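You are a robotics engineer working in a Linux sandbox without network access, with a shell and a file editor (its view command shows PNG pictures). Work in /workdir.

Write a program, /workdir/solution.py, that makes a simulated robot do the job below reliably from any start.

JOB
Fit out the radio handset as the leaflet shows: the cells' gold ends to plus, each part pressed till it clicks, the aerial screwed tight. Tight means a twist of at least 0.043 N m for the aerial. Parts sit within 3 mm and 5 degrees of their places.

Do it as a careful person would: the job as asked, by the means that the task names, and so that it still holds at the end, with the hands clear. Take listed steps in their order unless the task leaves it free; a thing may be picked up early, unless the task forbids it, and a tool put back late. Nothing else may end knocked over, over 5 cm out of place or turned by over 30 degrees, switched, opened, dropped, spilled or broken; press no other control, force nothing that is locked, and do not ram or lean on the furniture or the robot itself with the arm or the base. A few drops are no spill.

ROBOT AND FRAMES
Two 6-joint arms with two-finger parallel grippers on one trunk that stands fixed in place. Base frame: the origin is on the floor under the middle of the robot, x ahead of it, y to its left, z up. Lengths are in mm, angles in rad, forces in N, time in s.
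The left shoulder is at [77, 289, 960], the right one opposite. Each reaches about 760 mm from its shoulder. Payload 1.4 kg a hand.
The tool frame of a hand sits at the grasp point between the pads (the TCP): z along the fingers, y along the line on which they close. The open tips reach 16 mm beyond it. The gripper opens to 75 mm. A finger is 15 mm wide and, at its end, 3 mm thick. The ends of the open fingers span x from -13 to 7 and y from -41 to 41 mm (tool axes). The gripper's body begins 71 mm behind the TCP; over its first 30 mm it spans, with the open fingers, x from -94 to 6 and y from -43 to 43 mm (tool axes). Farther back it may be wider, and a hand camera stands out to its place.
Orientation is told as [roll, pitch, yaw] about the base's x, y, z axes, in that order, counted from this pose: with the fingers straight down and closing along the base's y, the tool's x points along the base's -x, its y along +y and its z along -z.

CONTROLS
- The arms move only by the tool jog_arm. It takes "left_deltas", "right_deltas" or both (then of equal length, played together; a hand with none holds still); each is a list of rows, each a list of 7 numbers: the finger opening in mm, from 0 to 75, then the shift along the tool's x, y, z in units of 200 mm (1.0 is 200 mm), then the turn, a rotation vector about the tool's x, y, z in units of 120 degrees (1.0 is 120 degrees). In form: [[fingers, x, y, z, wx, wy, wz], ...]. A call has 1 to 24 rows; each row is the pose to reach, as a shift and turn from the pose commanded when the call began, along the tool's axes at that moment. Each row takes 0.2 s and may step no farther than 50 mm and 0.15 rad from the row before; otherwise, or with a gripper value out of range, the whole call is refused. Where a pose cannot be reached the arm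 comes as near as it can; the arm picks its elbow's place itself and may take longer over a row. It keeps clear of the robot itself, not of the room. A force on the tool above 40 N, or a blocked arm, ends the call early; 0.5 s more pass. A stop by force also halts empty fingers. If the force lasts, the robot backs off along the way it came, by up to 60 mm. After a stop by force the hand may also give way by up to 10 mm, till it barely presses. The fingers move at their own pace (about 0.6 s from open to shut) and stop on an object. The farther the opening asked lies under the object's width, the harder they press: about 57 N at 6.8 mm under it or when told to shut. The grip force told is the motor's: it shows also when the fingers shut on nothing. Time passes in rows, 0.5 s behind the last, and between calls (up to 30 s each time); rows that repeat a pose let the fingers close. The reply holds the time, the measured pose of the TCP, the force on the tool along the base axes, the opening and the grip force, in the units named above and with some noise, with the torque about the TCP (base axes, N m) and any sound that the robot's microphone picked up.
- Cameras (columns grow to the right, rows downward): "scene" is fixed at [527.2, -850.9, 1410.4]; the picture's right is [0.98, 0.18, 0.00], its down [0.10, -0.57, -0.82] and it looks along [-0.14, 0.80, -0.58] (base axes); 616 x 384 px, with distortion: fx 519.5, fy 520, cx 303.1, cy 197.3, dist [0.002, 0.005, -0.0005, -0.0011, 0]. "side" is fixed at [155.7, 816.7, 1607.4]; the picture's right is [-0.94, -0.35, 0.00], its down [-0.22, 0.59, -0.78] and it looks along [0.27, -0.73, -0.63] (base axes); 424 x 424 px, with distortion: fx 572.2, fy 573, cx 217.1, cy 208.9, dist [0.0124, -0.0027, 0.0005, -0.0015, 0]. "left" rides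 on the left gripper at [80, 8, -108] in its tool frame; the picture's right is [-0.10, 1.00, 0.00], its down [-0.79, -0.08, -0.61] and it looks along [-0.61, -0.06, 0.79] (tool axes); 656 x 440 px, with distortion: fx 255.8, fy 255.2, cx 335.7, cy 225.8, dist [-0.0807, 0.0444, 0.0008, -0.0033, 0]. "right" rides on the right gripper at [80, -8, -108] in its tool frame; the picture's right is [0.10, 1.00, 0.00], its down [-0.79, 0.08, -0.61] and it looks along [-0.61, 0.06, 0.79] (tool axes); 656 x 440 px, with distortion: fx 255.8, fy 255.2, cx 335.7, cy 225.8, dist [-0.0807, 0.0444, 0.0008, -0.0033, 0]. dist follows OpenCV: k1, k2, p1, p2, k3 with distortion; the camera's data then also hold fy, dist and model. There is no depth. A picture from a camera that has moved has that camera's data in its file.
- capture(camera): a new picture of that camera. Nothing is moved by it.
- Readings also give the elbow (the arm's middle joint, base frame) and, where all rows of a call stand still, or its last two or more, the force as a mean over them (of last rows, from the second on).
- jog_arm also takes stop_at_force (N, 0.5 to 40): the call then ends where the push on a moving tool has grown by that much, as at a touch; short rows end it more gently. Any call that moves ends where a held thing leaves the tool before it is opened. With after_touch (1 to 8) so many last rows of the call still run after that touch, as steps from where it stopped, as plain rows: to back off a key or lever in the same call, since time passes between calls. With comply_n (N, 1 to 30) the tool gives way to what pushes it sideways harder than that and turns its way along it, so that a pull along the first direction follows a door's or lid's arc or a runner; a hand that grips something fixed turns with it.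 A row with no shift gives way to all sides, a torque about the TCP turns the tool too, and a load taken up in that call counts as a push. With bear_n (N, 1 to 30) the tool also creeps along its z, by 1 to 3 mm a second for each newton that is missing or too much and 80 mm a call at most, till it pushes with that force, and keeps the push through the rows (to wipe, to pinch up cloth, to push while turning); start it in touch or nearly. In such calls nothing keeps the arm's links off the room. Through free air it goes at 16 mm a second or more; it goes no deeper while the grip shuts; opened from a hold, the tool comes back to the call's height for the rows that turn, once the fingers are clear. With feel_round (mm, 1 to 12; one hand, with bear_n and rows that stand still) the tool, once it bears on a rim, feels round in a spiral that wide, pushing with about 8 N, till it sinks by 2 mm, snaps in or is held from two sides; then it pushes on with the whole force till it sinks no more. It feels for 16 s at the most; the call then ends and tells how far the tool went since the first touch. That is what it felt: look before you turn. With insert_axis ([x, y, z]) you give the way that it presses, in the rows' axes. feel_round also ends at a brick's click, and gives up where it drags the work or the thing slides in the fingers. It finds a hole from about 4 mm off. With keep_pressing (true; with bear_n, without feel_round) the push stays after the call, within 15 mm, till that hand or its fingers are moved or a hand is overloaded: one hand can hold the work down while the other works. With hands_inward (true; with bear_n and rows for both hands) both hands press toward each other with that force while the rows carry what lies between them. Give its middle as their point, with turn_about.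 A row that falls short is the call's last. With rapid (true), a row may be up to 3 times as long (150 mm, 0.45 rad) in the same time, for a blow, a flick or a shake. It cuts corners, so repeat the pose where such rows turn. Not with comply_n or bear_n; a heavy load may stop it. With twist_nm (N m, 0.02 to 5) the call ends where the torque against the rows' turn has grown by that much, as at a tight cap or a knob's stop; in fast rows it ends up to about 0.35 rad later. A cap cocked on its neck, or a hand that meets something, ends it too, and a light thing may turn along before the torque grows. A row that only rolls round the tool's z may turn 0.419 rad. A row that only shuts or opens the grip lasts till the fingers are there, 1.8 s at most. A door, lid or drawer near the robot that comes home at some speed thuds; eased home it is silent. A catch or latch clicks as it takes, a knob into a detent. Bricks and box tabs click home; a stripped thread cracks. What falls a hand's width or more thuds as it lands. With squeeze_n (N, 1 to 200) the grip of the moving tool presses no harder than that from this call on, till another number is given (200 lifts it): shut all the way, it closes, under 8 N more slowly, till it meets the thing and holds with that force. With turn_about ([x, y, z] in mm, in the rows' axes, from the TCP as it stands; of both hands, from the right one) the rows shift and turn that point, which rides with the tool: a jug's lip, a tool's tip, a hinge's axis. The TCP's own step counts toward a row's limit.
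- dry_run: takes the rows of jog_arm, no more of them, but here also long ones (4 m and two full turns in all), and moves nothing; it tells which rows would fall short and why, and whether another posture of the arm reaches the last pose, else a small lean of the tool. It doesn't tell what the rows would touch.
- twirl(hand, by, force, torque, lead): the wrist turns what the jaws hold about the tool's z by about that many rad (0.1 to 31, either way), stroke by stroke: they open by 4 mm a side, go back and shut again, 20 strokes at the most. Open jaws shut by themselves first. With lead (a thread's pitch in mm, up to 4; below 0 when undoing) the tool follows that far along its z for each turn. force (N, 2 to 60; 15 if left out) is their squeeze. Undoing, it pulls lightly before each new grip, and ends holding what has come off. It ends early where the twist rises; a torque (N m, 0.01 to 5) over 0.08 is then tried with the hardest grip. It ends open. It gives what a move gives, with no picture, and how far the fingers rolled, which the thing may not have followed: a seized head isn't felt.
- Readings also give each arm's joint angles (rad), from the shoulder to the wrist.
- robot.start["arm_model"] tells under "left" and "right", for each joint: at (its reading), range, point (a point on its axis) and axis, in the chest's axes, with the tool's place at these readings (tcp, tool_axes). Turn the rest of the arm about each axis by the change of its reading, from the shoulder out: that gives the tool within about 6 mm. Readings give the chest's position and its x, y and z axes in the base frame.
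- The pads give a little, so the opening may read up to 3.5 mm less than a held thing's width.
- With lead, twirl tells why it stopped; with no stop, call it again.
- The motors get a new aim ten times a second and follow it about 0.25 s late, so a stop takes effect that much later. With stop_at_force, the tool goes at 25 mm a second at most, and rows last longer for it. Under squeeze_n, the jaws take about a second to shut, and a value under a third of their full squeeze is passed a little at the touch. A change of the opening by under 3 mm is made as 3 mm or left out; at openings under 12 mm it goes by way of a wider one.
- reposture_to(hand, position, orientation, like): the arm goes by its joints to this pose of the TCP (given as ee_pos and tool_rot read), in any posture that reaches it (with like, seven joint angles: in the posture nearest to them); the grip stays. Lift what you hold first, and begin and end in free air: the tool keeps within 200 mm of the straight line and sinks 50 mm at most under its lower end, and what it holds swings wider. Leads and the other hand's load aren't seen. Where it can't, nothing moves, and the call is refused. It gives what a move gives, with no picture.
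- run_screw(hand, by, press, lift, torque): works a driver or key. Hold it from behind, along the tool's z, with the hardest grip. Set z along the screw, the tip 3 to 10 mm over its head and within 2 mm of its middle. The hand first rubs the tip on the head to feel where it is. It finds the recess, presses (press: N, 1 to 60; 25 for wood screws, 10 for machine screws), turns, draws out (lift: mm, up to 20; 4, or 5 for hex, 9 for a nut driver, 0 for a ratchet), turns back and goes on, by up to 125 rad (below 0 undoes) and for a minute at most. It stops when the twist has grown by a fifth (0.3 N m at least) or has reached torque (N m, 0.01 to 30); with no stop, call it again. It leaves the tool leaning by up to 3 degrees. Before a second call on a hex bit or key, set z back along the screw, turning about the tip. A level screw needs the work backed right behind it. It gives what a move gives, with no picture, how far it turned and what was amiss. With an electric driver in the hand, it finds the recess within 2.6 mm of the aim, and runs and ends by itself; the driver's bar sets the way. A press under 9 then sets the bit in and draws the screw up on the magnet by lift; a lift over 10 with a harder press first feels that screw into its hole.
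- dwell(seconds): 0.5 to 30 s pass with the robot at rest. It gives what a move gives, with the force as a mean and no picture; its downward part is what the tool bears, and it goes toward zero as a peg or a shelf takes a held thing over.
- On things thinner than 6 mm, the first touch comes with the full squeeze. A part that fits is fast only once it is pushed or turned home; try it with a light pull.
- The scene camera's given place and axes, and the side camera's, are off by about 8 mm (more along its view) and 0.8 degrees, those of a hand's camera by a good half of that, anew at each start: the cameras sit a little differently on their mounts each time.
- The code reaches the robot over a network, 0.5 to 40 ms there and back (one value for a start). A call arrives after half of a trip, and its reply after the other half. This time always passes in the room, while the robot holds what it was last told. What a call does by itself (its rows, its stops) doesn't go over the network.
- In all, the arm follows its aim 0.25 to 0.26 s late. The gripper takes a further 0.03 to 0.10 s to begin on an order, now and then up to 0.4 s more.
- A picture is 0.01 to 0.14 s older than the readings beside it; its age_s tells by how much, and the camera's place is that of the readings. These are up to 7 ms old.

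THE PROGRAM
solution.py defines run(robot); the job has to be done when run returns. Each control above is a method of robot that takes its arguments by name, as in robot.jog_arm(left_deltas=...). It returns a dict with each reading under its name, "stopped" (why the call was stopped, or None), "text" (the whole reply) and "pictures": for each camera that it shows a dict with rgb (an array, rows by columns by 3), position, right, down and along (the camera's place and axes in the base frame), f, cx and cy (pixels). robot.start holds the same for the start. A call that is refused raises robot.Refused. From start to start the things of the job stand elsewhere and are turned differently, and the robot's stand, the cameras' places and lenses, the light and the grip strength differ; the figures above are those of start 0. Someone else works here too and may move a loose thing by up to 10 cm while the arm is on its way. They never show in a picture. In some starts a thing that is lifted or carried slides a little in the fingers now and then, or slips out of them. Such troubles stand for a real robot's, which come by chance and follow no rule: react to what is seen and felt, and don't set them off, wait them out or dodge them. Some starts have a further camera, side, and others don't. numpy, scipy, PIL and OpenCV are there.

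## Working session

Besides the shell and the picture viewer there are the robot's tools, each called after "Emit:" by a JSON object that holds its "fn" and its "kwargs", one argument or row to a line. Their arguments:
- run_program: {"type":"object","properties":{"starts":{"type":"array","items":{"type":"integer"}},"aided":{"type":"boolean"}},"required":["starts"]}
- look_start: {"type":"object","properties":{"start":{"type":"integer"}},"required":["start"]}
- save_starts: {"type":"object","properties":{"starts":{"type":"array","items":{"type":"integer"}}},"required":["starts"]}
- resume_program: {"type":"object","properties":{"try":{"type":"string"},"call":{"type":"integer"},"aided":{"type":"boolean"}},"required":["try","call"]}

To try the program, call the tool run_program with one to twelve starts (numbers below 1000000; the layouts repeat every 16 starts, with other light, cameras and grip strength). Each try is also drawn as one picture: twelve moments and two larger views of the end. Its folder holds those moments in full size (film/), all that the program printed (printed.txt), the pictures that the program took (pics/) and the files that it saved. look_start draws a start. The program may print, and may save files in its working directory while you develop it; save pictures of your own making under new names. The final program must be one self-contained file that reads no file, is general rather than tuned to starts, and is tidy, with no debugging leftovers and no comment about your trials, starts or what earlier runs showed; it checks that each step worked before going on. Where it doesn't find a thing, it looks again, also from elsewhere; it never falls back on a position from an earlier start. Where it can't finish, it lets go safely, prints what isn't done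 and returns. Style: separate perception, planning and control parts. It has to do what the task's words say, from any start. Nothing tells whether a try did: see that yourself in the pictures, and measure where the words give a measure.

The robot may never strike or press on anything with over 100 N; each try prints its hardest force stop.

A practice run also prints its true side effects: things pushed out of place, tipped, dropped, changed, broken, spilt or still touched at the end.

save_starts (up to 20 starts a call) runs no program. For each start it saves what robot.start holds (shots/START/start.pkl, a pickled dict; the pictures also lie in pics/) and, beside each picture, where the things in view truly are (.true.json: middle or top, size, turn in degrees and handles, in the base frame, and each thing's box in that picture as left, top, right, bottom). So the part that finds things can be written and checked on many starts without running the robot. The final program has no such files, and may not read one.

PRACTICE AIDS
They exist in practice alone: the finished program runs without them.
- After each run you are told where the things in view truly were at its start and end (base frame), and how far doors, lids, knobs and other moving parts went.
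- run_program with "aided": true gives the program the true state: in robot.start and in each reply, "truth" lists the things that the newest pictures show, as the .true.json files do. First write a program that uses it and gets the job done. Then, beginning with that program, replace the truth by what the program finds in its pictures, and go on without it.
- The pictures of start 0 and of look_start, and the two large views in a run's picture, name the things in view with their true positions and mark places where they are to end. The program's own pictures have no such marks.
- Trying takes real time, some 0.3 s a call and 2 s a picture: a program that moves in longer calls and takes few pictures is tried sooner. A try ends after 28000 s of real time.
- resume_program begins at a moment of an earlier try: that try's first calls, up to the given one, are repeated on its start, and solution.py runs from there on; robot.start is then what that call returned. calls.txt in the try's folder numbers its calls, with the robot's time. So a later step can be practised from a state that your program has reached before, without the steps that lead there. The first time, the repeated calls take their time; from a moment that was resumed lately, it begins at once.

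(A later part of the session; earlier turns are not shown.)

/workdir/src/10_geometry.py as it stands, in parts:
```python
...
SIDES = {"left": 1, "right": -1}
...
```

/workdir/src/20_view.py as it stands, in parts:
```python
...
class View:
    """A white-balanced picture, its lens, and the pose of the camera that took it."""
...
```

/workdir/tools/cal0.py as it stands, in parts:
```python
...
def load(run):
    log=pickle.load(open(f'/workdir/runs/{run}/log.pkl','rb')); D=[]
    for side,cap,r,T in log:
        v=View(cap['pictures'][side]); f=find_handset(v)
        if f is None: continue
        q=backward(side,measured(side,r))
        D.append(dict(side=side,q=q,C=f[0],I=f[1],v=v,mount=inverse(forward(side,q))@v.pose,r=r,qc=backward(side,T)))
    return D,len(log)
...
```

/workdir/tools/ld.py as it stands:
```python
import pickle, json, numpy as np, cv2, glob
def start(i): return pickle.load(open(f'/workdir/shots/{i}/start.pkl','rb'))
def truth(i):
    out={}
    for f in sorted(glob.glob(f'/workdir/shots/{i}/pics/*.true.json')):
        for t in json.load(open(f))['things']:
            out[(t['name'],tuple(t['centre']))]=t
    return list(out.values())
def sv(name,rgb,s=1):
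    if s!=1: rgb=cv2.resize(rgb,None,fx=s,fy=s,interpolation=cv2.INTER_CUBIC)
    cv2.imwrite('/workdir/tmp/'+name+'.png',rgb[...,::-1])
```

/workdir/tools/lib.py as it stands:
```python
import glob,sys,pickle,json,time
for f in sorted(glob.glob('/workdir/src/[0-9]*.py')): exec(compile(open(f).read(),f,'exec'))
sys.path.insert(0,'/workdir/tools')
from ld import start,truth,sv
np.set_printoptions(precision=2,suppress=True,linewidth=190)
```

View /workdir/runs/012_start12/film.png

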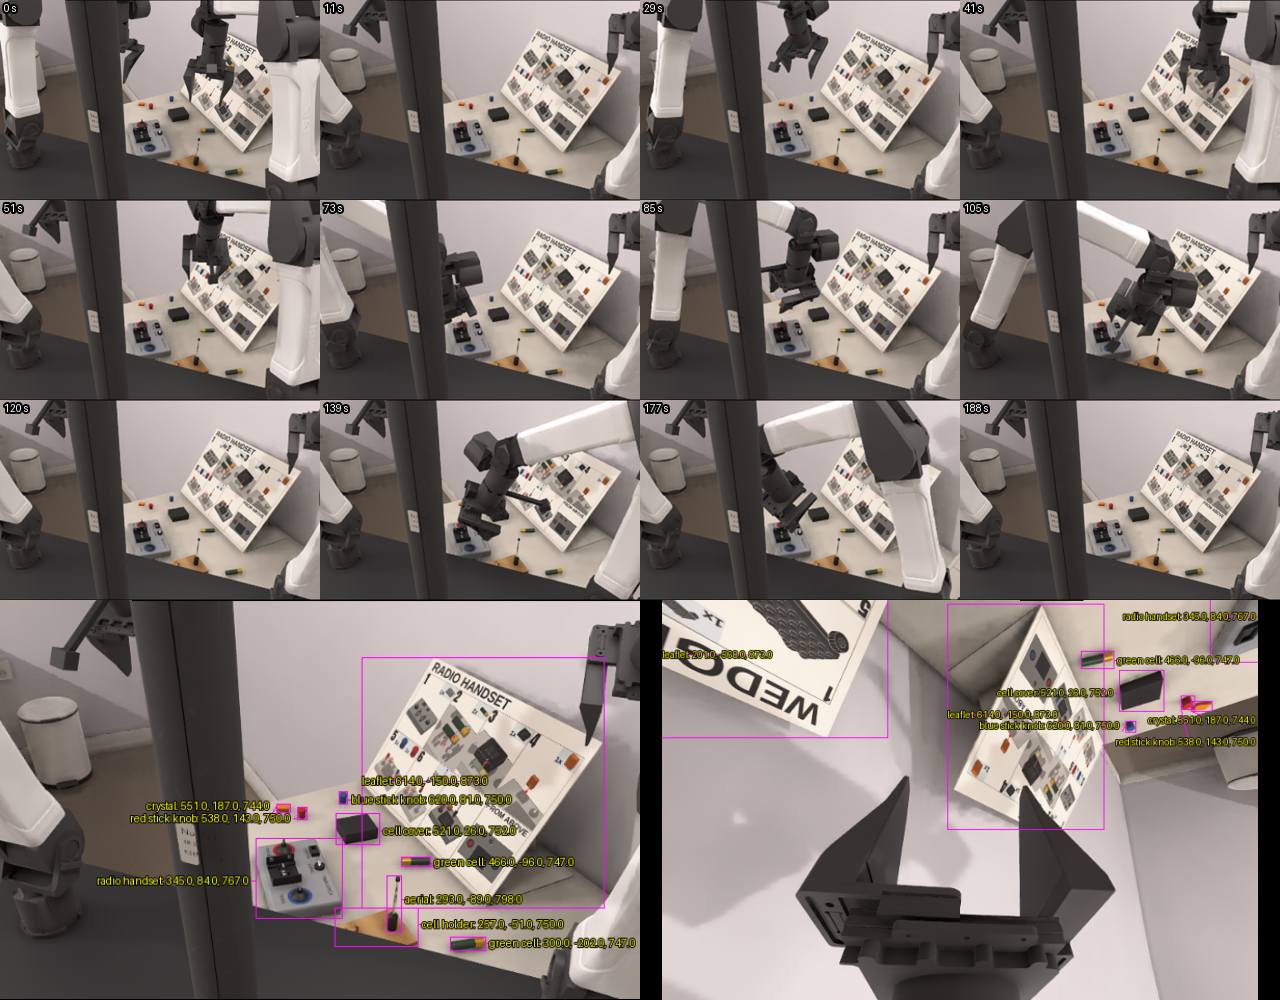

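```bash
cd /workdir; head -12 runs/012_start12/calls.txt | cut -c1-220; cat > tools/sv0.py <<'E'
exec(open('/workdir/tools/lib.py').read())
def mkview(d):
    v=View.__new__(View); v.__dict__.update(d); v.rgb=v.rgb.astype(np.float32); v.grey=v.rgb.mean(-1); v._masks={}
    if 'hidden' not in d: v.hidden=np.zeros(v.grey.shape,np.uint8)
    return v
def u8(rgb): return (np.clip(rgb/1.25,0,1)**.8*255).astype(np.uint8)
def survey(i):
    d=pickle.load(open(sorted(glob.glob(f'/workdir/runs/*_start{i}/survey.pkl'))[-1],'rb'))
    d['views']={s:[mkview(x[0]) for x in d['shots'][s]] for s in SIDES}; return d
def montage(ims,n,s=1,name='a'):
    ims=[cv2.resize(m,None,fx=s,fy=s,interpolation=cv2.INTER_AREA if s<1 else cv2.INTER_CUBIC) for m in ims]; ims+=[ims[0]*0]*(-len(ims)%n)
    sv(name,np.vstack([np.hstack(ims[k:k+n]) for k in range(0,len(ims),n)]))
E
python3 - <<'E'
exec(open('/workdir/tools/sv0.py').read())
d=survey(2); montage([u8(v.rgb) for s in SIDES for v in d['views'][s]],6,.42)
E
```

```text
1 0.8 s reposture_to
2 5.1 s jog_arm
3 5.8 s reposture_to
4 11.2 s jog_arm
5 11.9 s jog_arm
6 15.6 s jog_arm
7 15.6 s capture
8 18.4 s jog_arm
9 18.4 s capture
10 20.3 s jog_arm
11 20.4 s capture
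12 23.8 s jog_arm
```

View /workdir/tmp/a.png

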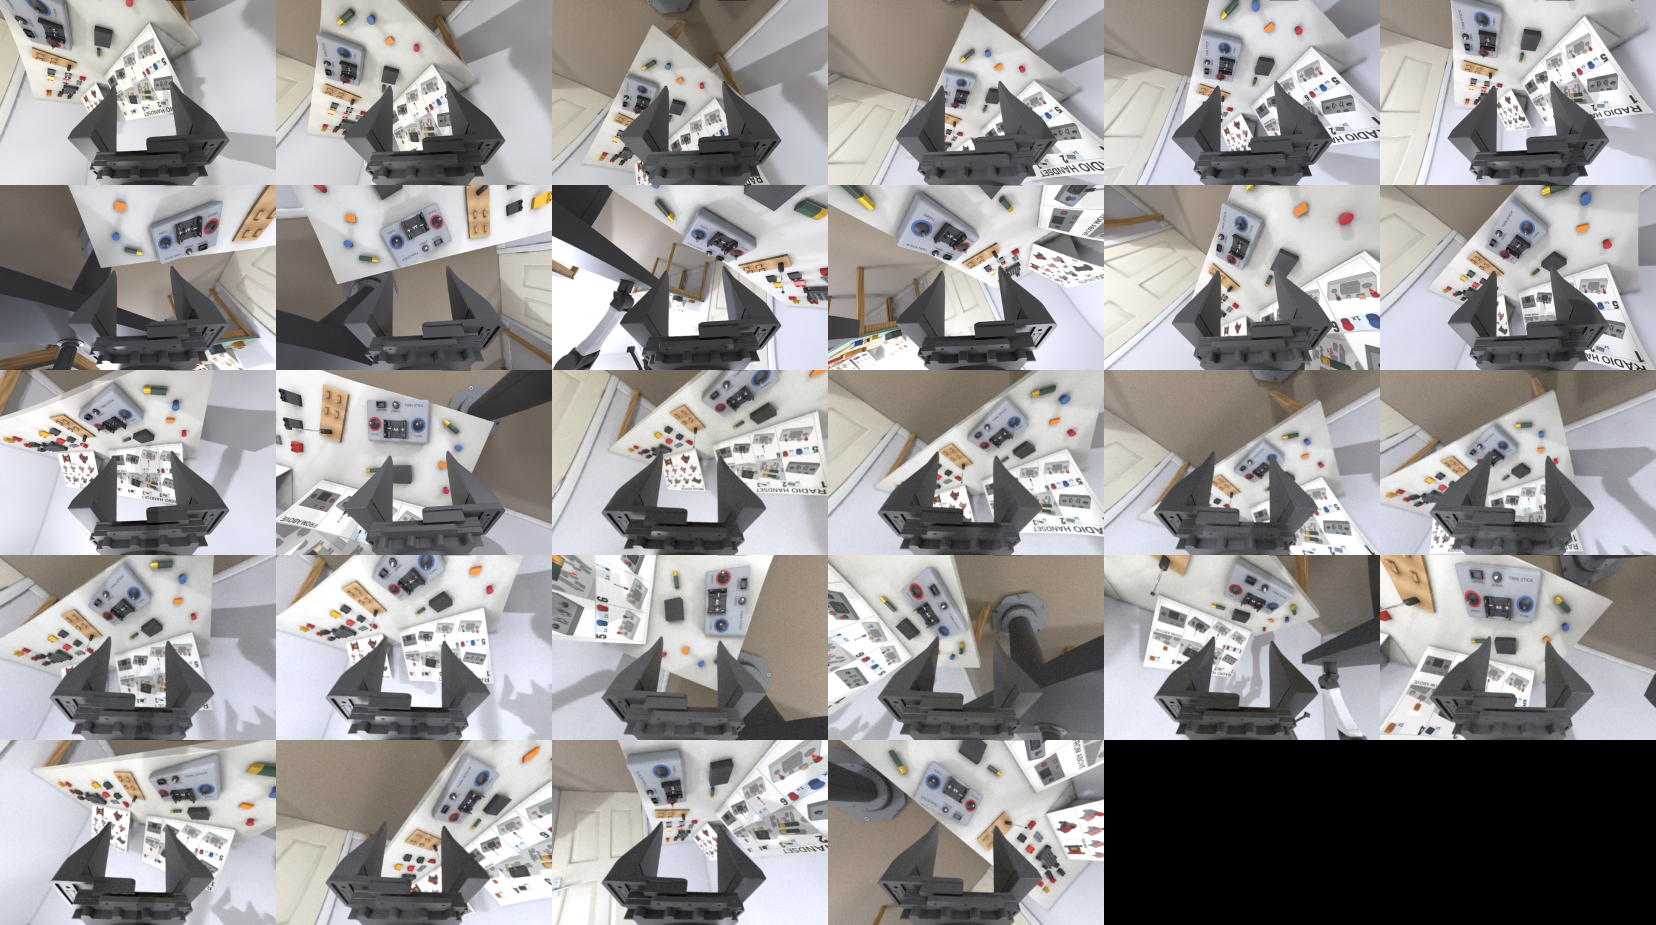

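```bash
cd /workdir && ls . src exp tools runs && cat src/00_head.py src/10_geometry.py src/20_view.py
```

```text
.:
__pycache__
exp
pics
runs
shots
solution.py
src
start0
tmp
tools

exp:
collect.py
survey.py

runs:
002_start0
003_start8
004_start4
005_start4
006_start4
007_start4
008_start4
009_start12
010_start12
011_start10
011_start4
011_start7
012_start12
012_start2

src:
00_head.py
10_geometry.py
20_view.py
21_handset.py
23_outline.py
25_calibration.py
30_survey.py
40_arm.py

tools:
ba0.py
ba1.py
ba2.py
base0.py
base1.py
base2.py
cal0.py
cal1.py
cal2.py
cam.py
col0.py
col1.py
dims.py
kin0.py
layouts.py
ld.py
lib.py
mk.sh
ortho.py
parts0.py
sec.py
sec2.py
sv0.py
tips0.py
tips1.py
"""Fits out the radio handset: two cells, cover, crystal, two stick knobs, aerial."""
import collections
import functools
import itertools

import cv2
import numpy as np
from scipy import ndimage
from scipy.spatial.transform import Rotation


# ======================================================================================
# Geometry and kinematics. Poses are 4 x 4 matrices in mm; most helpers take batches.
# ======================================================================================

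X, Y, Z = np.eye(3)
FINGERS_DOWN = np.diag([-1.0, 1.0, -1.0])
SIDES = {"left": 1, "right": -1}
JOINT_LOW = np.array([-2.58, -1.535, 0.55, -1.535, 0.035, -2.059])
JOINT_HIGH = np.array([3.01, 2.059, 3.054, 1.535, 3.106, 2.059])
ARM_BASE = np.array([60.0, 300.0, 960.0])
SHOULDER, UPPER_ARM, FOREARM, WRIST, HAND = 20.0, 264.0, (245.0, 60.0), 74.0, (166.3, 44.0)


def unit(v):
    return v / np.maximum(np.linalg.norm(v, axis=-1, keepdims=True), 1e-12)


def pose(rotation=np.eye(3), position=(0.0, 0.0, 0.0)):
    rotation, position = np.asarray(rotation, float), np.asarray(position, float)
    out = np.zeros(np.broadcast_shapes(rotation.shape[:-2], position.shape[:-1]) + (4, 4))
    out[..., :3, :3], out[..., :3, 3], out[..., 3, 3] = rotation, position, 1.0
    return out


def shift(x=0.0, y=0.0, z=0.0):
    return pose(position=np.stack(np.broadcast_arrays(x, y, z), -1))


def turn(axis, angle):
    """Pose that turns about an axis through the origin."""
    vector = np.asarray(axis, float) * np.asarray(angle, float)[..., None]
    matrix = Rotation.from_rotvec(vector.reshape(-1, 3)).as_matrix()
    return pose(matrix.reshape(vector.shape[:-1] + (3, 3)))


def twist(v):
    """Pose from three shifts and a rotation vector."""
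    v = np.asarray(v, float)
    return pose(position=v[..., :3]) @ turn(v[..., 3:], 1.0)


def untwist(T):
    vector = Rotation.from_matrix(T[..., :3, :3].reshape(-1, 3, 3)).as_rotvec()
    return np.concatenate([T[..., :3, 3], vector.reshape(T.shape[:-2] + (3,))], -1)


def inverse(T):
    back = np.swapaxes(T[..., :3, :3], -1, -2)
    return pose(back, -(back @ T[..., :3, 3:])[..., 0])


def apply(T, points):
    """Points (... x 3) under one pose, or points (n x 3) under a batch of poses."""
    offset = T[:3, 3] if T.ndim == 2 else T[..., None, :3, 3]
    return np.asarray(points, float) @ np.swapaxes(T[..., :3, :3], -1, -2) + offset


def blend(start, end, fractions):
    """Poses along the straight way from start to end."""
    fractions = np.asarray(fractions, float)
    turning = untwist(inverse(start) @ end)[3:]
    way = start @ turn(turning, fractions)
    way[..., :3, 3] = start[:3, 3] + fractions[..., None] * (end - start)[:3, 3]
    return way


def tilt_of(T):
    """Angle between a pose's z axis and the upright."""
    return np.arccos(np.clip(T[..., 2, 2], -1.0, 1.0))


def heading_of(T):
    return np.arctan2(T[..., 1, 0], T[..., 0, 0])


def link_poses(side, q):
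    """Frames of the six joints and of the tool."""
    sign, q = SIDES[side], np.moveaxis(np.asarray(q, float), -1, 0)
    steps = (pose(position=ARM_BASE * (1, sign, 1)) @ turn(-sign * Z, q[0]),
             shift(x=SHOULDER) @ turn(Y, q[1]),
             shift(z=UPPER_ARM) @ turn(Y, q[2] - np.pi / 2),
             shift(FOREARM[0], 0.0, FOREARM[1]) @ turn(Y, q[3]),
             shift(x=WRIST) @ turn(sign * Z, q[4] - np.pi / 2),
             turn(-sign * X, q[5]),
             shift(HAND[0], 0.0, -HAND[1]) @ turn(Y, np.pi / 2))
    return list(itertools.accumulate(steps, np.matmul))


def forward(side, q):
    return link_poses(side, q)[-1]


def jacobian(side, q):
    """Shift and turn of the tool (base axes) for each joint."""
    sign, frames = SIDES[side], link_poses(side, q)
    axes = np.stack([f[..., :3, :3] @ a for f, a in zip(frames, (-sign * Z, Y, Y, Y, sign * Z, -sign * X))], -2)
    levers = np.stack([frames[-1][..., :3, 3] - f[..., :3, 3] for f in frames[:6]], -2)
    return np.swapaxes(np.concatenate([np.cross(axes, levers), axes], -1), -1, -2)


def backward(side, T):
    """Elbow-up joint angles for tool poses; NaN where they are out of reach."""
    sign, x, z = SIDES[side], T[..., :3, 0], T[..., :3, 2]
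    wrist = T[..., :3, 3] - HAND[1] * x - HAND[0] * z - ARM_BASE * (1, sign, 1)
    azimuth = np.arctan2(wrist[..., 1], wrist[..., 0])
    out = unit(wrist * (1, 1, 0))
    across = np.cross(Z, out)
    pitch = np.arctan2(-z[..., 2], (z * out).sum(-1))
    along = np.cos(pitch)[..., None] * out - np.sin(pitch)[..., None] * Z
    knuckle = wrist - WRIST * along
    radius, height, forearm = (knuckle * out).sum(-1) - SHOULDER, knuckle[..., 2], np.hypot(*FOREARM)
    cosine = (radius ** 2 + height ** 2 - UPPER_ARM ** 2 - forearm ** 2) / (2 * UPPER_ARM * forearm)
    bend = np.arccos(np.where(np.abs(cosine) <= 1, cosine, np.nan))
    lean = np.arctan2(radius, height) - np.arctan2(forearm * np.sin(bend), UPPER_ARM + forearm * np.cos(bend))
    elbow = bend + np.arctan2(FOREARM[1], FOREARM[0])
    under = np.cross(across, along)
    roll = np.arctan2((np.cross(under, x) * z).sum(-1), (under * x).sum(-1))
    swing = np.arcsin(np.clip((z * across).sum(-1), -1, 1))
    return np.stack([-sign * azimuth, lean, elbow, pitch - lean - elbow + np.pi / 2,
                     np.pi / 2 + sign * swing, -sign * roll], -1)


def joint_room(q):
    """Distance of the nearest joint from its limit; -1 where there is no posture."""
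    return np.nan_to_num(np.minimum(q - JOINT_LOW, JOINT_HIGH - q).min(-1), nan=-1.0)


def robust_fit(residuals, start, steps, prior, rounds=4):
    """Gauss-Newton fit that discounts outliers.

    residuals maps a batch of parameter vectors to errors in standard deviations, prior is the
    information on the parameters' being zero. Returns the parameters, the information that the
    errors gave on them, and the last errors."""
    x, steps = np.array(start, float), np.asarray(steps, float)
    for _ in range(rounds):
        errors = residuals(x + np.vstack([np.zeros(len(x)), np.diag(steps)]))
        slopes = (errors[1:] - errors[0]) / steps[:, None]
        scale = max(2.0, 2.0 * np.median(np.abs(errors[0])))
        weighted = slopes / (1 + (errors[0] / scale) ** 2)
        information = weighted @ slopes.T
        x -= np.linalg.solve(information + prior, weighted @ errors[0] + prior @ x)
    return x, information, residuals(x[None])[0]


def spread(*sigmas):
    """Information matrix of independent parameters with these standard deviations."""
    return np.diag(1.0 / np.square(np.hstack(sigmas)))


# ======================================================================================
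# Perception: pictures
# ======================================================================================

# hue and its tolerance in degrees, range of saturation, range of brightness
COLOURS = {
    "red": (0, 13, 0.38, 1.0, 0.15, 9.0),
    "blue": (221, 16, 0.30, 1.0, 0.15, 9.0),
    "orange": (22, 6.5, 0.45, 1.0, 0.35, 9.0),
    "gold": (46, 10, 0.38, 1.0, 0.30, 9.0),
    "green": (138, 42, 0.11, 1.0, 0.12, 0.75),
    "black": (0, 180, 0.0, 0.25, 0.0, 0.47),
    "pale": (0, 180, 0.0, 0.16, 0.55, 9.0),
}


def white_of(picture):
    """The colour that bright, pale surfaces have in a picture."""
    sample = cv2.blur(np.asarray(picture["rgb"], np.float32), (5, 5))[::4, ::4].reshape(-1, 3)
    level = sample.mean(-1)
    pale = (np.ptp(sample, axis=-1) < 0.35 * level) & (sample.max(-1) < 250)
    if pale.sum() > 100:
        sample, level = sample[pale], level[pale]
    return np.maximum(np.median(sample[level >= 0.6 * np.percentile(level, 97)], 0), 1.0)


class View:
    """A white-balanced picture, its lens, and the pose of the camera that took it."""

    def __init__(self, picture, white=None):
        self.focal = np.array([picture["f"], picture.get("fy", picture["f"])])
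        self.centre = np.array([picture["cx"], picture["cy"]])
        self.dist = np.array(picture.get("dist", np.zeros(5)), float)
        axes = np.array([picture["right"], picture["down"], picture["along"]], float).T
        self.pose = pose(Rotation.from_matrix(axes).as_matrix(), picture["position"])
        self.rgb = np.float32(picture["rgb"] / (white_of(picture) if white is None else white))
        self.grey = self.rgb.mean(-1)
        self.hidden = np.zeros(self.grey.shape, np.uint8)
        self._masks = {}

    def pixels(self, points):
        """Pixels of points given in the camera's frame."""
        k1, k2, p1, p2, k3 = self.dist
        x, y = np.moveaxis(np.clip(points[..., :2] / np.maximum(points[..., 2:], 1e-3), -3, 3), -1, 0)
        r2 = x * x + y * y
        gain = 1 + r2 * (k1 + r2 * (k2 + r2 * k3))
        return self.centre + self.focal * np.stack([x * gain + 2 * p1 * x * y + p2 * (r2 + 2 * x * x),
                                                    y * gain + 2 * p2 * x * y + p1 * (r2 + 2 * y * y)], -1)

    def project(self, points):
        return self.pixels(apply(inverse(self.pose), points))

    def rays(self, pixels):
        """Directions, in the camera's frame, in which these pixels look."""
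        pixels = np.asarray(pixels, float)
        lens = np.array([[self.focal[0], 0, self.centre[0]], [0, self.focal[1], self.centre[1]], [0, 0, 1]])
        flat = cv2.undistortPointsIter(pixels.reshape(-1, 1, 2), lens, self.dist, None, None, (3, 30, 1e-8))
        return np.concatenate([flat.reshape(pixels.shape), np.ones(pixels.shape[:-1] + (1,))], -1)

    def on_level(self, pixels, height):
        """Points at this height that the pixels show."""
        rays = self.rays(pixels) @ self.pose[:3, :3].T
        return self.pose[:3, 3] + rays * (height - self.pose[2, 3]) / np.minimum(rays[..., 2:], -1e-3)

    def inside(self, pixels, margin=2):
        size = np.array(self.grey.shape[::-1])
        return ((pixels >= margin) & (pixels <= size - 1 - margin)).all(-1)

    @staticmethod
    def sample(image, pixels):
        """Values of an image at a two-dimensional array of pixels."""
        return cv2.remap(image, pixels.astype(np.float32), None, cv2.INTER_LINEAR, borderMode=cv2.BORDER_REPLICATE)

    def hsv(self):
        return np.moveaxis(cv2.cvtColor(cv2.GaussianBlur(self.rgb, (0, 0), 0.8), cv2.COLOR_RGB2HSV), -1, 0)

    def mask(self, colour):
        """255 where the picture has this colour, else 0."""
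        if colour not in self._masks:
            hue, width, dull, vivid, dark, bright = COLOURS[colour]
            h, s, v = self.hsv
            match = (np.abs((h - hue + 180) % 360 - 180) <= width) & (s >= dull) & (s <= vivid)
            match &= (v >= dark) & (v <= bright)
            self._masks[colour] = np.uint8(255) * match
        return self._masks[colour]


def peak_offset(before, top, after):
    """Where a parabola through three neighbouring values has its top."""
    return 0.5 * (before - after) / np.minimum(before - 2 * top + after, -1e-9)
```

```bash
cd /workdir && cat src/21_handset.py src/23_outline.py
```

```text
# ======================================================================================
# Perception: the handset. Its frame lies on the table under its middle, with x toward the
# blue stick and y toward the aerial.
# ======================================================================================

FACE = 30.0
RINGS = {"red": np.array([-60.0, -8.0, FACE]), "blue": np.array([60.0, -8.0, FACE])}
RING_RADIUS = 18.92
RING_TINT = {"red": np.float32([1.0, -0.5, -0.5]), "blue": np.float32([-0.8, -0.2, 1.0])}
# text, middle, width and height of the lettering on the face
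WORDS = (("CRYSTAL", -40.08, 28.47, 30.2, 5.3), ("AERIAL", -0.18, 25.48, 27.4, 5.5),
         ("TWIN", 33.10, 40.14, 21.0, 6.0), ("STICK", 58.66, 40.21, 24.4, 6.1),
         ("DRIVE", -60.29, -35.81, 22.6, 5.7), ("TURN", 59.48, -35.81, 20.8, 5.4))
PRINT_STEP = 0.4


def face_grid(x, y, columns, rows):
    """Points of the face in a patch of so many steps to each side of (x, y)."""
    u, v = np.meshgrid(np.arange(-columns, columns + 1), np.arange(rows, -rows - 1, -1))
    return np.stack([x + PRINT_STEP * u, y + PRINT_STEP * v, np.full(u.shape, FACE)], -1)


@functools.cache
def lettering(text, width, height):
    """How dark lettering of this size looks, with a small border round it."""
    sheet = np.zeros((200, 160 * len(text)), np.uint8)
    cv2.putText(sheet, text, (20, 150), cv2.FONT_HERSHEY_DUPLEX, 4, 255, 14, cv2.LINE_AA)
    left, top, wide, high = cv2.boundingRect(sheet)
    scale = np.array([wide / width, -high / height])
    sheet = cv2.GaussianBlur(sheet.astype(np.float32), (0, 0), 0.3 * scale[0], sigmaY=-0.3 * scale[1])
    grid = face_grid(0, 0, int((width / 2 + 1.5) / PRINT_STEP), int((height / 2 + 1.5) / PRINT_STEP))
    return -View.sample(sheet, grid[..., :2] * scale + (left + wide / 2 - 0.5, top + high / 2 - 0.5))


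def find_words(view, to_camera, reach):
    """Places on the face and pixels of the words that show within reach mm of where they should."""
    places, pixels, margin = [], [], int(reach / PRINT_STEP) + 2
    for text, x, y, width, height in WORDS:
        pattern = lettering(text, width, height)
        grid = view.pixels(apply(to_camera, face_grid(x, y, pattern.shape[1] // 2 + margin,
                                                      pattern.shape[0] // 2 + margin)))
        zoom = [np.linalg.norm(np.diff(grid, axis=a), axis=-1).mean() for a in (1, 0)]
        if min(zoom) < 0.16 or not view.inside(grid[margin:-margin, margin:-margin], 0).all():
            continue
        pattern = cv2.GaussianBlur(pattern, (0, 0), 0.9 / zoom[0], sigmaY=0.9 / zoom[1])
        score = cv2.matchTemplate(view.sample(view.grey, grid), pattern, cv2.TM_CCOEFF_NORMED)
        _, best, _, (column, row) = cv2.minMaxLoc(score)
        if best > 0.7 and 0 < column < 2 * margin and 0 < row < 2 * margin:
            du = column + peak_offset(*score[row, column - 1:column + 2]) - margin
            dv = row + peak_offset(*score[row - 1:row + 2, column]) - margin
            places.append((x, y, FACE))
            pixels.append(view.pixels(apply(to_camera, (x + du * PRINT_STEP, y - dv * PRINT_STEP, FACE))))
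    return np.reshape(places, (-1, 3)), np.reshape(pixels, (-1, 2))


def find_ring_edges(view, to_camera, reach):
    """Places, pixels and outward directions in the picture of points on the coloured rings' rims."""
    angles = np.linspace(0, 2 * np.pi, 32, endpoint=False)
    spokes = np.stack([np.cos(angles), np.sin(angles), 0 * angles], -1)
    radii = RING_RADIUS + np.arange(-reach - 2.4, reach + 2.5, 0.2)
    rows, found = np.arange(len(angles)), []
    for colour, middle in RINGS.items():
        grid = view.pixels(apply(to_camera, middle + spokes[:, None] * radii[:, None]))
        rgb = ndimage.gaussian_filter1d(view.sample(view.rgb, grid), 2.5, axis=1)
        tint, grey = rgb @ RING_TINT[colour], rgb.min(-1)
        fall = -np.gradient(tint, axis=1)
        at = 12 + fall[:, 12:-12].argmax(1)
        inner, outer = tint[rows, at - 10], tint[rows, at + 10]
        good = ((inner - outer > 0.12) & (outer < 0.5 * inner) & (grey[rows, at + 10] > 1.2 * grey[rows, at - 10])
                & (at > 12) & (at < len(radii) - 13) & view.inside(grid).all(1))
        radius = radii[at] + 0.2 * np.clip(peak_offset(*(fall[rows, at + k] for k in (-1, 0, 1))), -1, 1)
        places = middle + RING_RADIUS * spokes
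        along = view.pixels(apply(to_camera, places + np.cross(Z, spokes))) - view.pixels(apply(to_camera, places))
        found.append(np.hstack([places, view.pixels(apply(to_camera, middle + radius[:, None] * spokes)),
                                unit(along[:, ::-1] * (1, -1))])[good])
    return np.split(np.vstack(found), (3, 5), axis=1)


def track_handset(view, camera, doubt):
    """Refines a camera's pose in the handset's frame, which may be off by doubt mm.

    Returns the pose and the information on its twist, or None if too little of the face shows."""
    prior, x = spread([2 * doubt] * 3, [doubt / 100] * 3), np.zeros(6)
    for reach in (doubt, max(doubt / 2, 2.5), 2.0, 1.5):
        to_camera = inverse(camera @ twist(x))
        words, word_pixels = find_words(view, to_camera, reach)
        rim, rim_pixels, outward = find_ring_edges(view, to_camera, reach)
        if 6 * len(words) + len(rim) < 20:
            return None

        def residuals(xs):
            shown = view.pixels(apply(inverse(camera @ twist(xs)), np.vstack([words, rim])))
            return np.hstack([(shown[:, :len(words)] - word_pixels).reshape(len(xs), -1) / 0.25,
                              ((shown[:, len(words):] - rim_pixels) * outward).sum(-1) / 0.5])

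        x, information, errors = robust_fit(residuals, x, [0.01] * 3 + [1e-4] * 3, prior)
    words_met = (np.abs(errors[:2 * len(words)]).reshape(-1, 2).max(1) < 3).sum()
    rim_met = (np.abs(errors[2 * len(words):]) < 2).sum()
    if words_met < 1 or 6 * words_met + rim_met < max(26, 0.6 * (6 * len(words) + len(rim))):
        return None
    return camera @ twist(x), information


def ring_blobs(view, colour):
    """Middle pixels and long radii of the blobs of a colour that surround something dark."""
    mask = view.mask(colour)
    blobs = []
    for contour in cv2.findContours(mask, cv2.RETR_EXTERNAL, cv2.CHAIN_APPROX_NONE)[0]:
        hull = cv2.convexHull(contour)
        if len(hull) >= 6 and cv2.contourArea(hull) > 80:
            filled = cv2.fillConvexPoly(np.zeros_like(mask), hull, 1) > 0
            if 0.2 < mask[filled].mean() / 255 < 0.85:
                middle, axes, _ = cv2.fitEllipse(hull)
                blobs.append((middle, max(axes) / 2))
    return blobs


def find_handset(view):
    """Searches the whole picture; returns what track_handset does, for a handset that lies flat."""
    for (red, red_size), (blue, blue_size) in itertools.product(ring_blobs(view, "red"), ring_blobs(view, "blue")):
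        rays = view.rays([red, blue]) @ view.pose[:3, :3].T
        if unit(rays)[:, 2].max() > -0.25:
            continue
        rays /= -rays[:, 2:]
        span = rays[1] - rays[0]
        rays *= np.linalg.norm(RINGS["blue"] - RINGS["red"]) / max(np.linalg.norm(span), 1e-6)
        radii = np.array([red_size, blue_size]) * (rays @ view.pose[:3, 2]) / view.focal[0]
        if (np.abs(np.log(radii / RING_RADIUS)) > 0.45).any():
            continue
        handset = (pose(position=view.pose[:3, 3] + rays[0]) @ turn(Z, np.arctan2(span[1], span[0]))
                   @ pose(position=-RINGS["red"]))
        found = track_handset(view, inverse(handset) @ view.pose, 7.0)
        if found and tilt_of(view.pose @ inverse(found[0])) < 0.2:
            return found
    return None


# ======================================================================================
# Perception: outlines of the parts
# ======================================================================================

def lathe(*rings):
    """Points of a round solid about z, from the heights and radii of its rings."""
    angles = np.linspace(0, 2 * np.pi, 28, endpoint=False)
    return np.vstack([np.stack([r * np.cos(angles), r * np.sin(angles), np.full(len(angles), z)], -1)
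                      for z, r in rings])


def block(*spans):
    """Corners of a box from its span along each axis."""
    return np.array(list(itertools.product(*spans)), float)


def outline(view, T, pieces, hidden=None):
    """Points on the visible outline of convex pieces at pose T.

    Yields for each piece its colour, the points in the part's frame, their pixels, and the
    outward directions in the picture."""
    shown = [view.project(apply(T, points)) for _, points in pieces]
    corners = [cv2.convexHull(p.astype(np.float32), returnPoints=False)[:, 0] for p in shown]
    hulls = [p[c].astype(np.float32) for p, c in zip(shown, corners)]
    for index, (colour, points) in enumerate(pieces):
        ring = np.append(corners[index], corners[index][0])
        sides = np.diff(shown[index][ring], axis=0)
        run = np.append(0, np.cumsum(np.linalg.norm(sides, axis=1)))
        count = int(np.clip(run[-1] / 3, 12, 70))
        at = (np.arange(count) + 0.5) * run[-1] / count
        places = np.stack([np.interp(at, run, points[ring, k]) for k in range(3)], -1)
        outward = unit(sides[np.clip(np.searchsorted(run, at) - 1, 0, len(sides) - 1)][:, ::-1] * (1, -1))
        pixels = view.project(apply(T, places))
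        keep = view.inside(pixels, 4)
        for hull in hulls[:index] + hulls[index + 1:]:
            keep &= [cv2.pointPolygonTest(hull, tuple(p), True) < -1 for p in (pixels + 1.5 * outward).tolist()]
        if hidden is not None:
            keep &= view.sample(hidden, pixels[None])[0] == 0
        if keep.any():
            yield colour, places[keep], pixels[keep], outward[keep]


def edge_offsets(view, colour, pixels, outward, reach):
    """How far out from each pixel a patch of this colour ends; NaN where it does not nearby."""
    steps = np.arange(-reach - 2, reach + 2.1, 0.5)
    inside = view.sample(view.mask(colour), pixels[:, None] + outward[:, None] * steps[:, None]) > 127
    ends = inside[:, :-5] & inside[:, 2:-3] & ~inside[:, 3:-2] & ~inside[:, 5:]
    middles = steps[2:-3] + 0.25
    offsets, found = middles[np.where(ends, np.abs(middles), np.inf).argmin(1)], ends.any(1)
    window = np.linspace(-2.5, 2.5, 11)
    for _ in range(3):
        rgb = view.sample(view.rgb, pixels[:, None] + outward[:, None] * (offsets[:, None] + window)[..., None])
        beyond = rgb[:, -2:].mean(1, keepdims=True)
        contrast = rgb[:, :2].mean(1, keepdims=True) - beyond
        strength = np.maximum((contrast ** 2).sum(-1), 1e-6)
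        share = np.clip(((rgb - beyond) * contrast).sum(-1) / strength, 0, 1)
        offsets = offsets + 5.5 * (share.mean(1) - 0.5)
    return np.where(found & (strength[:, 0] > 0.03), offsets, np.nan)


def fit_outline(views, pieces, guess, prior, reach):
    """Moves a part from a guessed pose till its outline meets the edges in the views.

    prior is the information on a twist in the axes of the views' frame, about the part's origin;
    reach is how many mm the guess may be off. Returns the pose, the share of the outline that
    met an edge, and the information gained."""
    anchor = pose(position=guess[:3, 3])

    def moved(xs):
        return anchor @ twist(xs) @ inverse(anchor) @ guess

    x = np.zeros(6)
    for millimetres in (reach, reach / 2, 1.5, 1.0):
        edges, sought = [], 0
        for view in views:
            zoom = view.focal[0] / np.linalg.norm(view.pose[:3, 3] - guess[:3, 3])
            for colour, places, pixels, outward in outline(view, moved(x), pieces, view.hidden):
                offsets = edge_offsets(view, colour, pixels, outward, np.ceil(max(2.0, millimetres * zoom)))
                good = ~np.isnan(offsets)
                edges.append((view, places[good], (pixels + offsets[:, None] * outward)[good], outward[good]))
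                sought += len(good)
        if sum(len(edge[1]) for edge in edges) < 8:
            return guess, 0.0, np.zeros((6, 6))

        def residuals(xs):
            poses = moved(xs)
            return np.hstack([((view.project(apply(poses, places)) - pixels) * outward).sum(-1) / 0.5
                              for view, places, pixels, outward in edges])

        x, information, errors = robust_fit(residuals, x, [0.01] * 3 + [1e-4] * 3, prior, rounds=3)
    return moved(x), (np.abs(errors) < 2.5).sum() / sought, information
```

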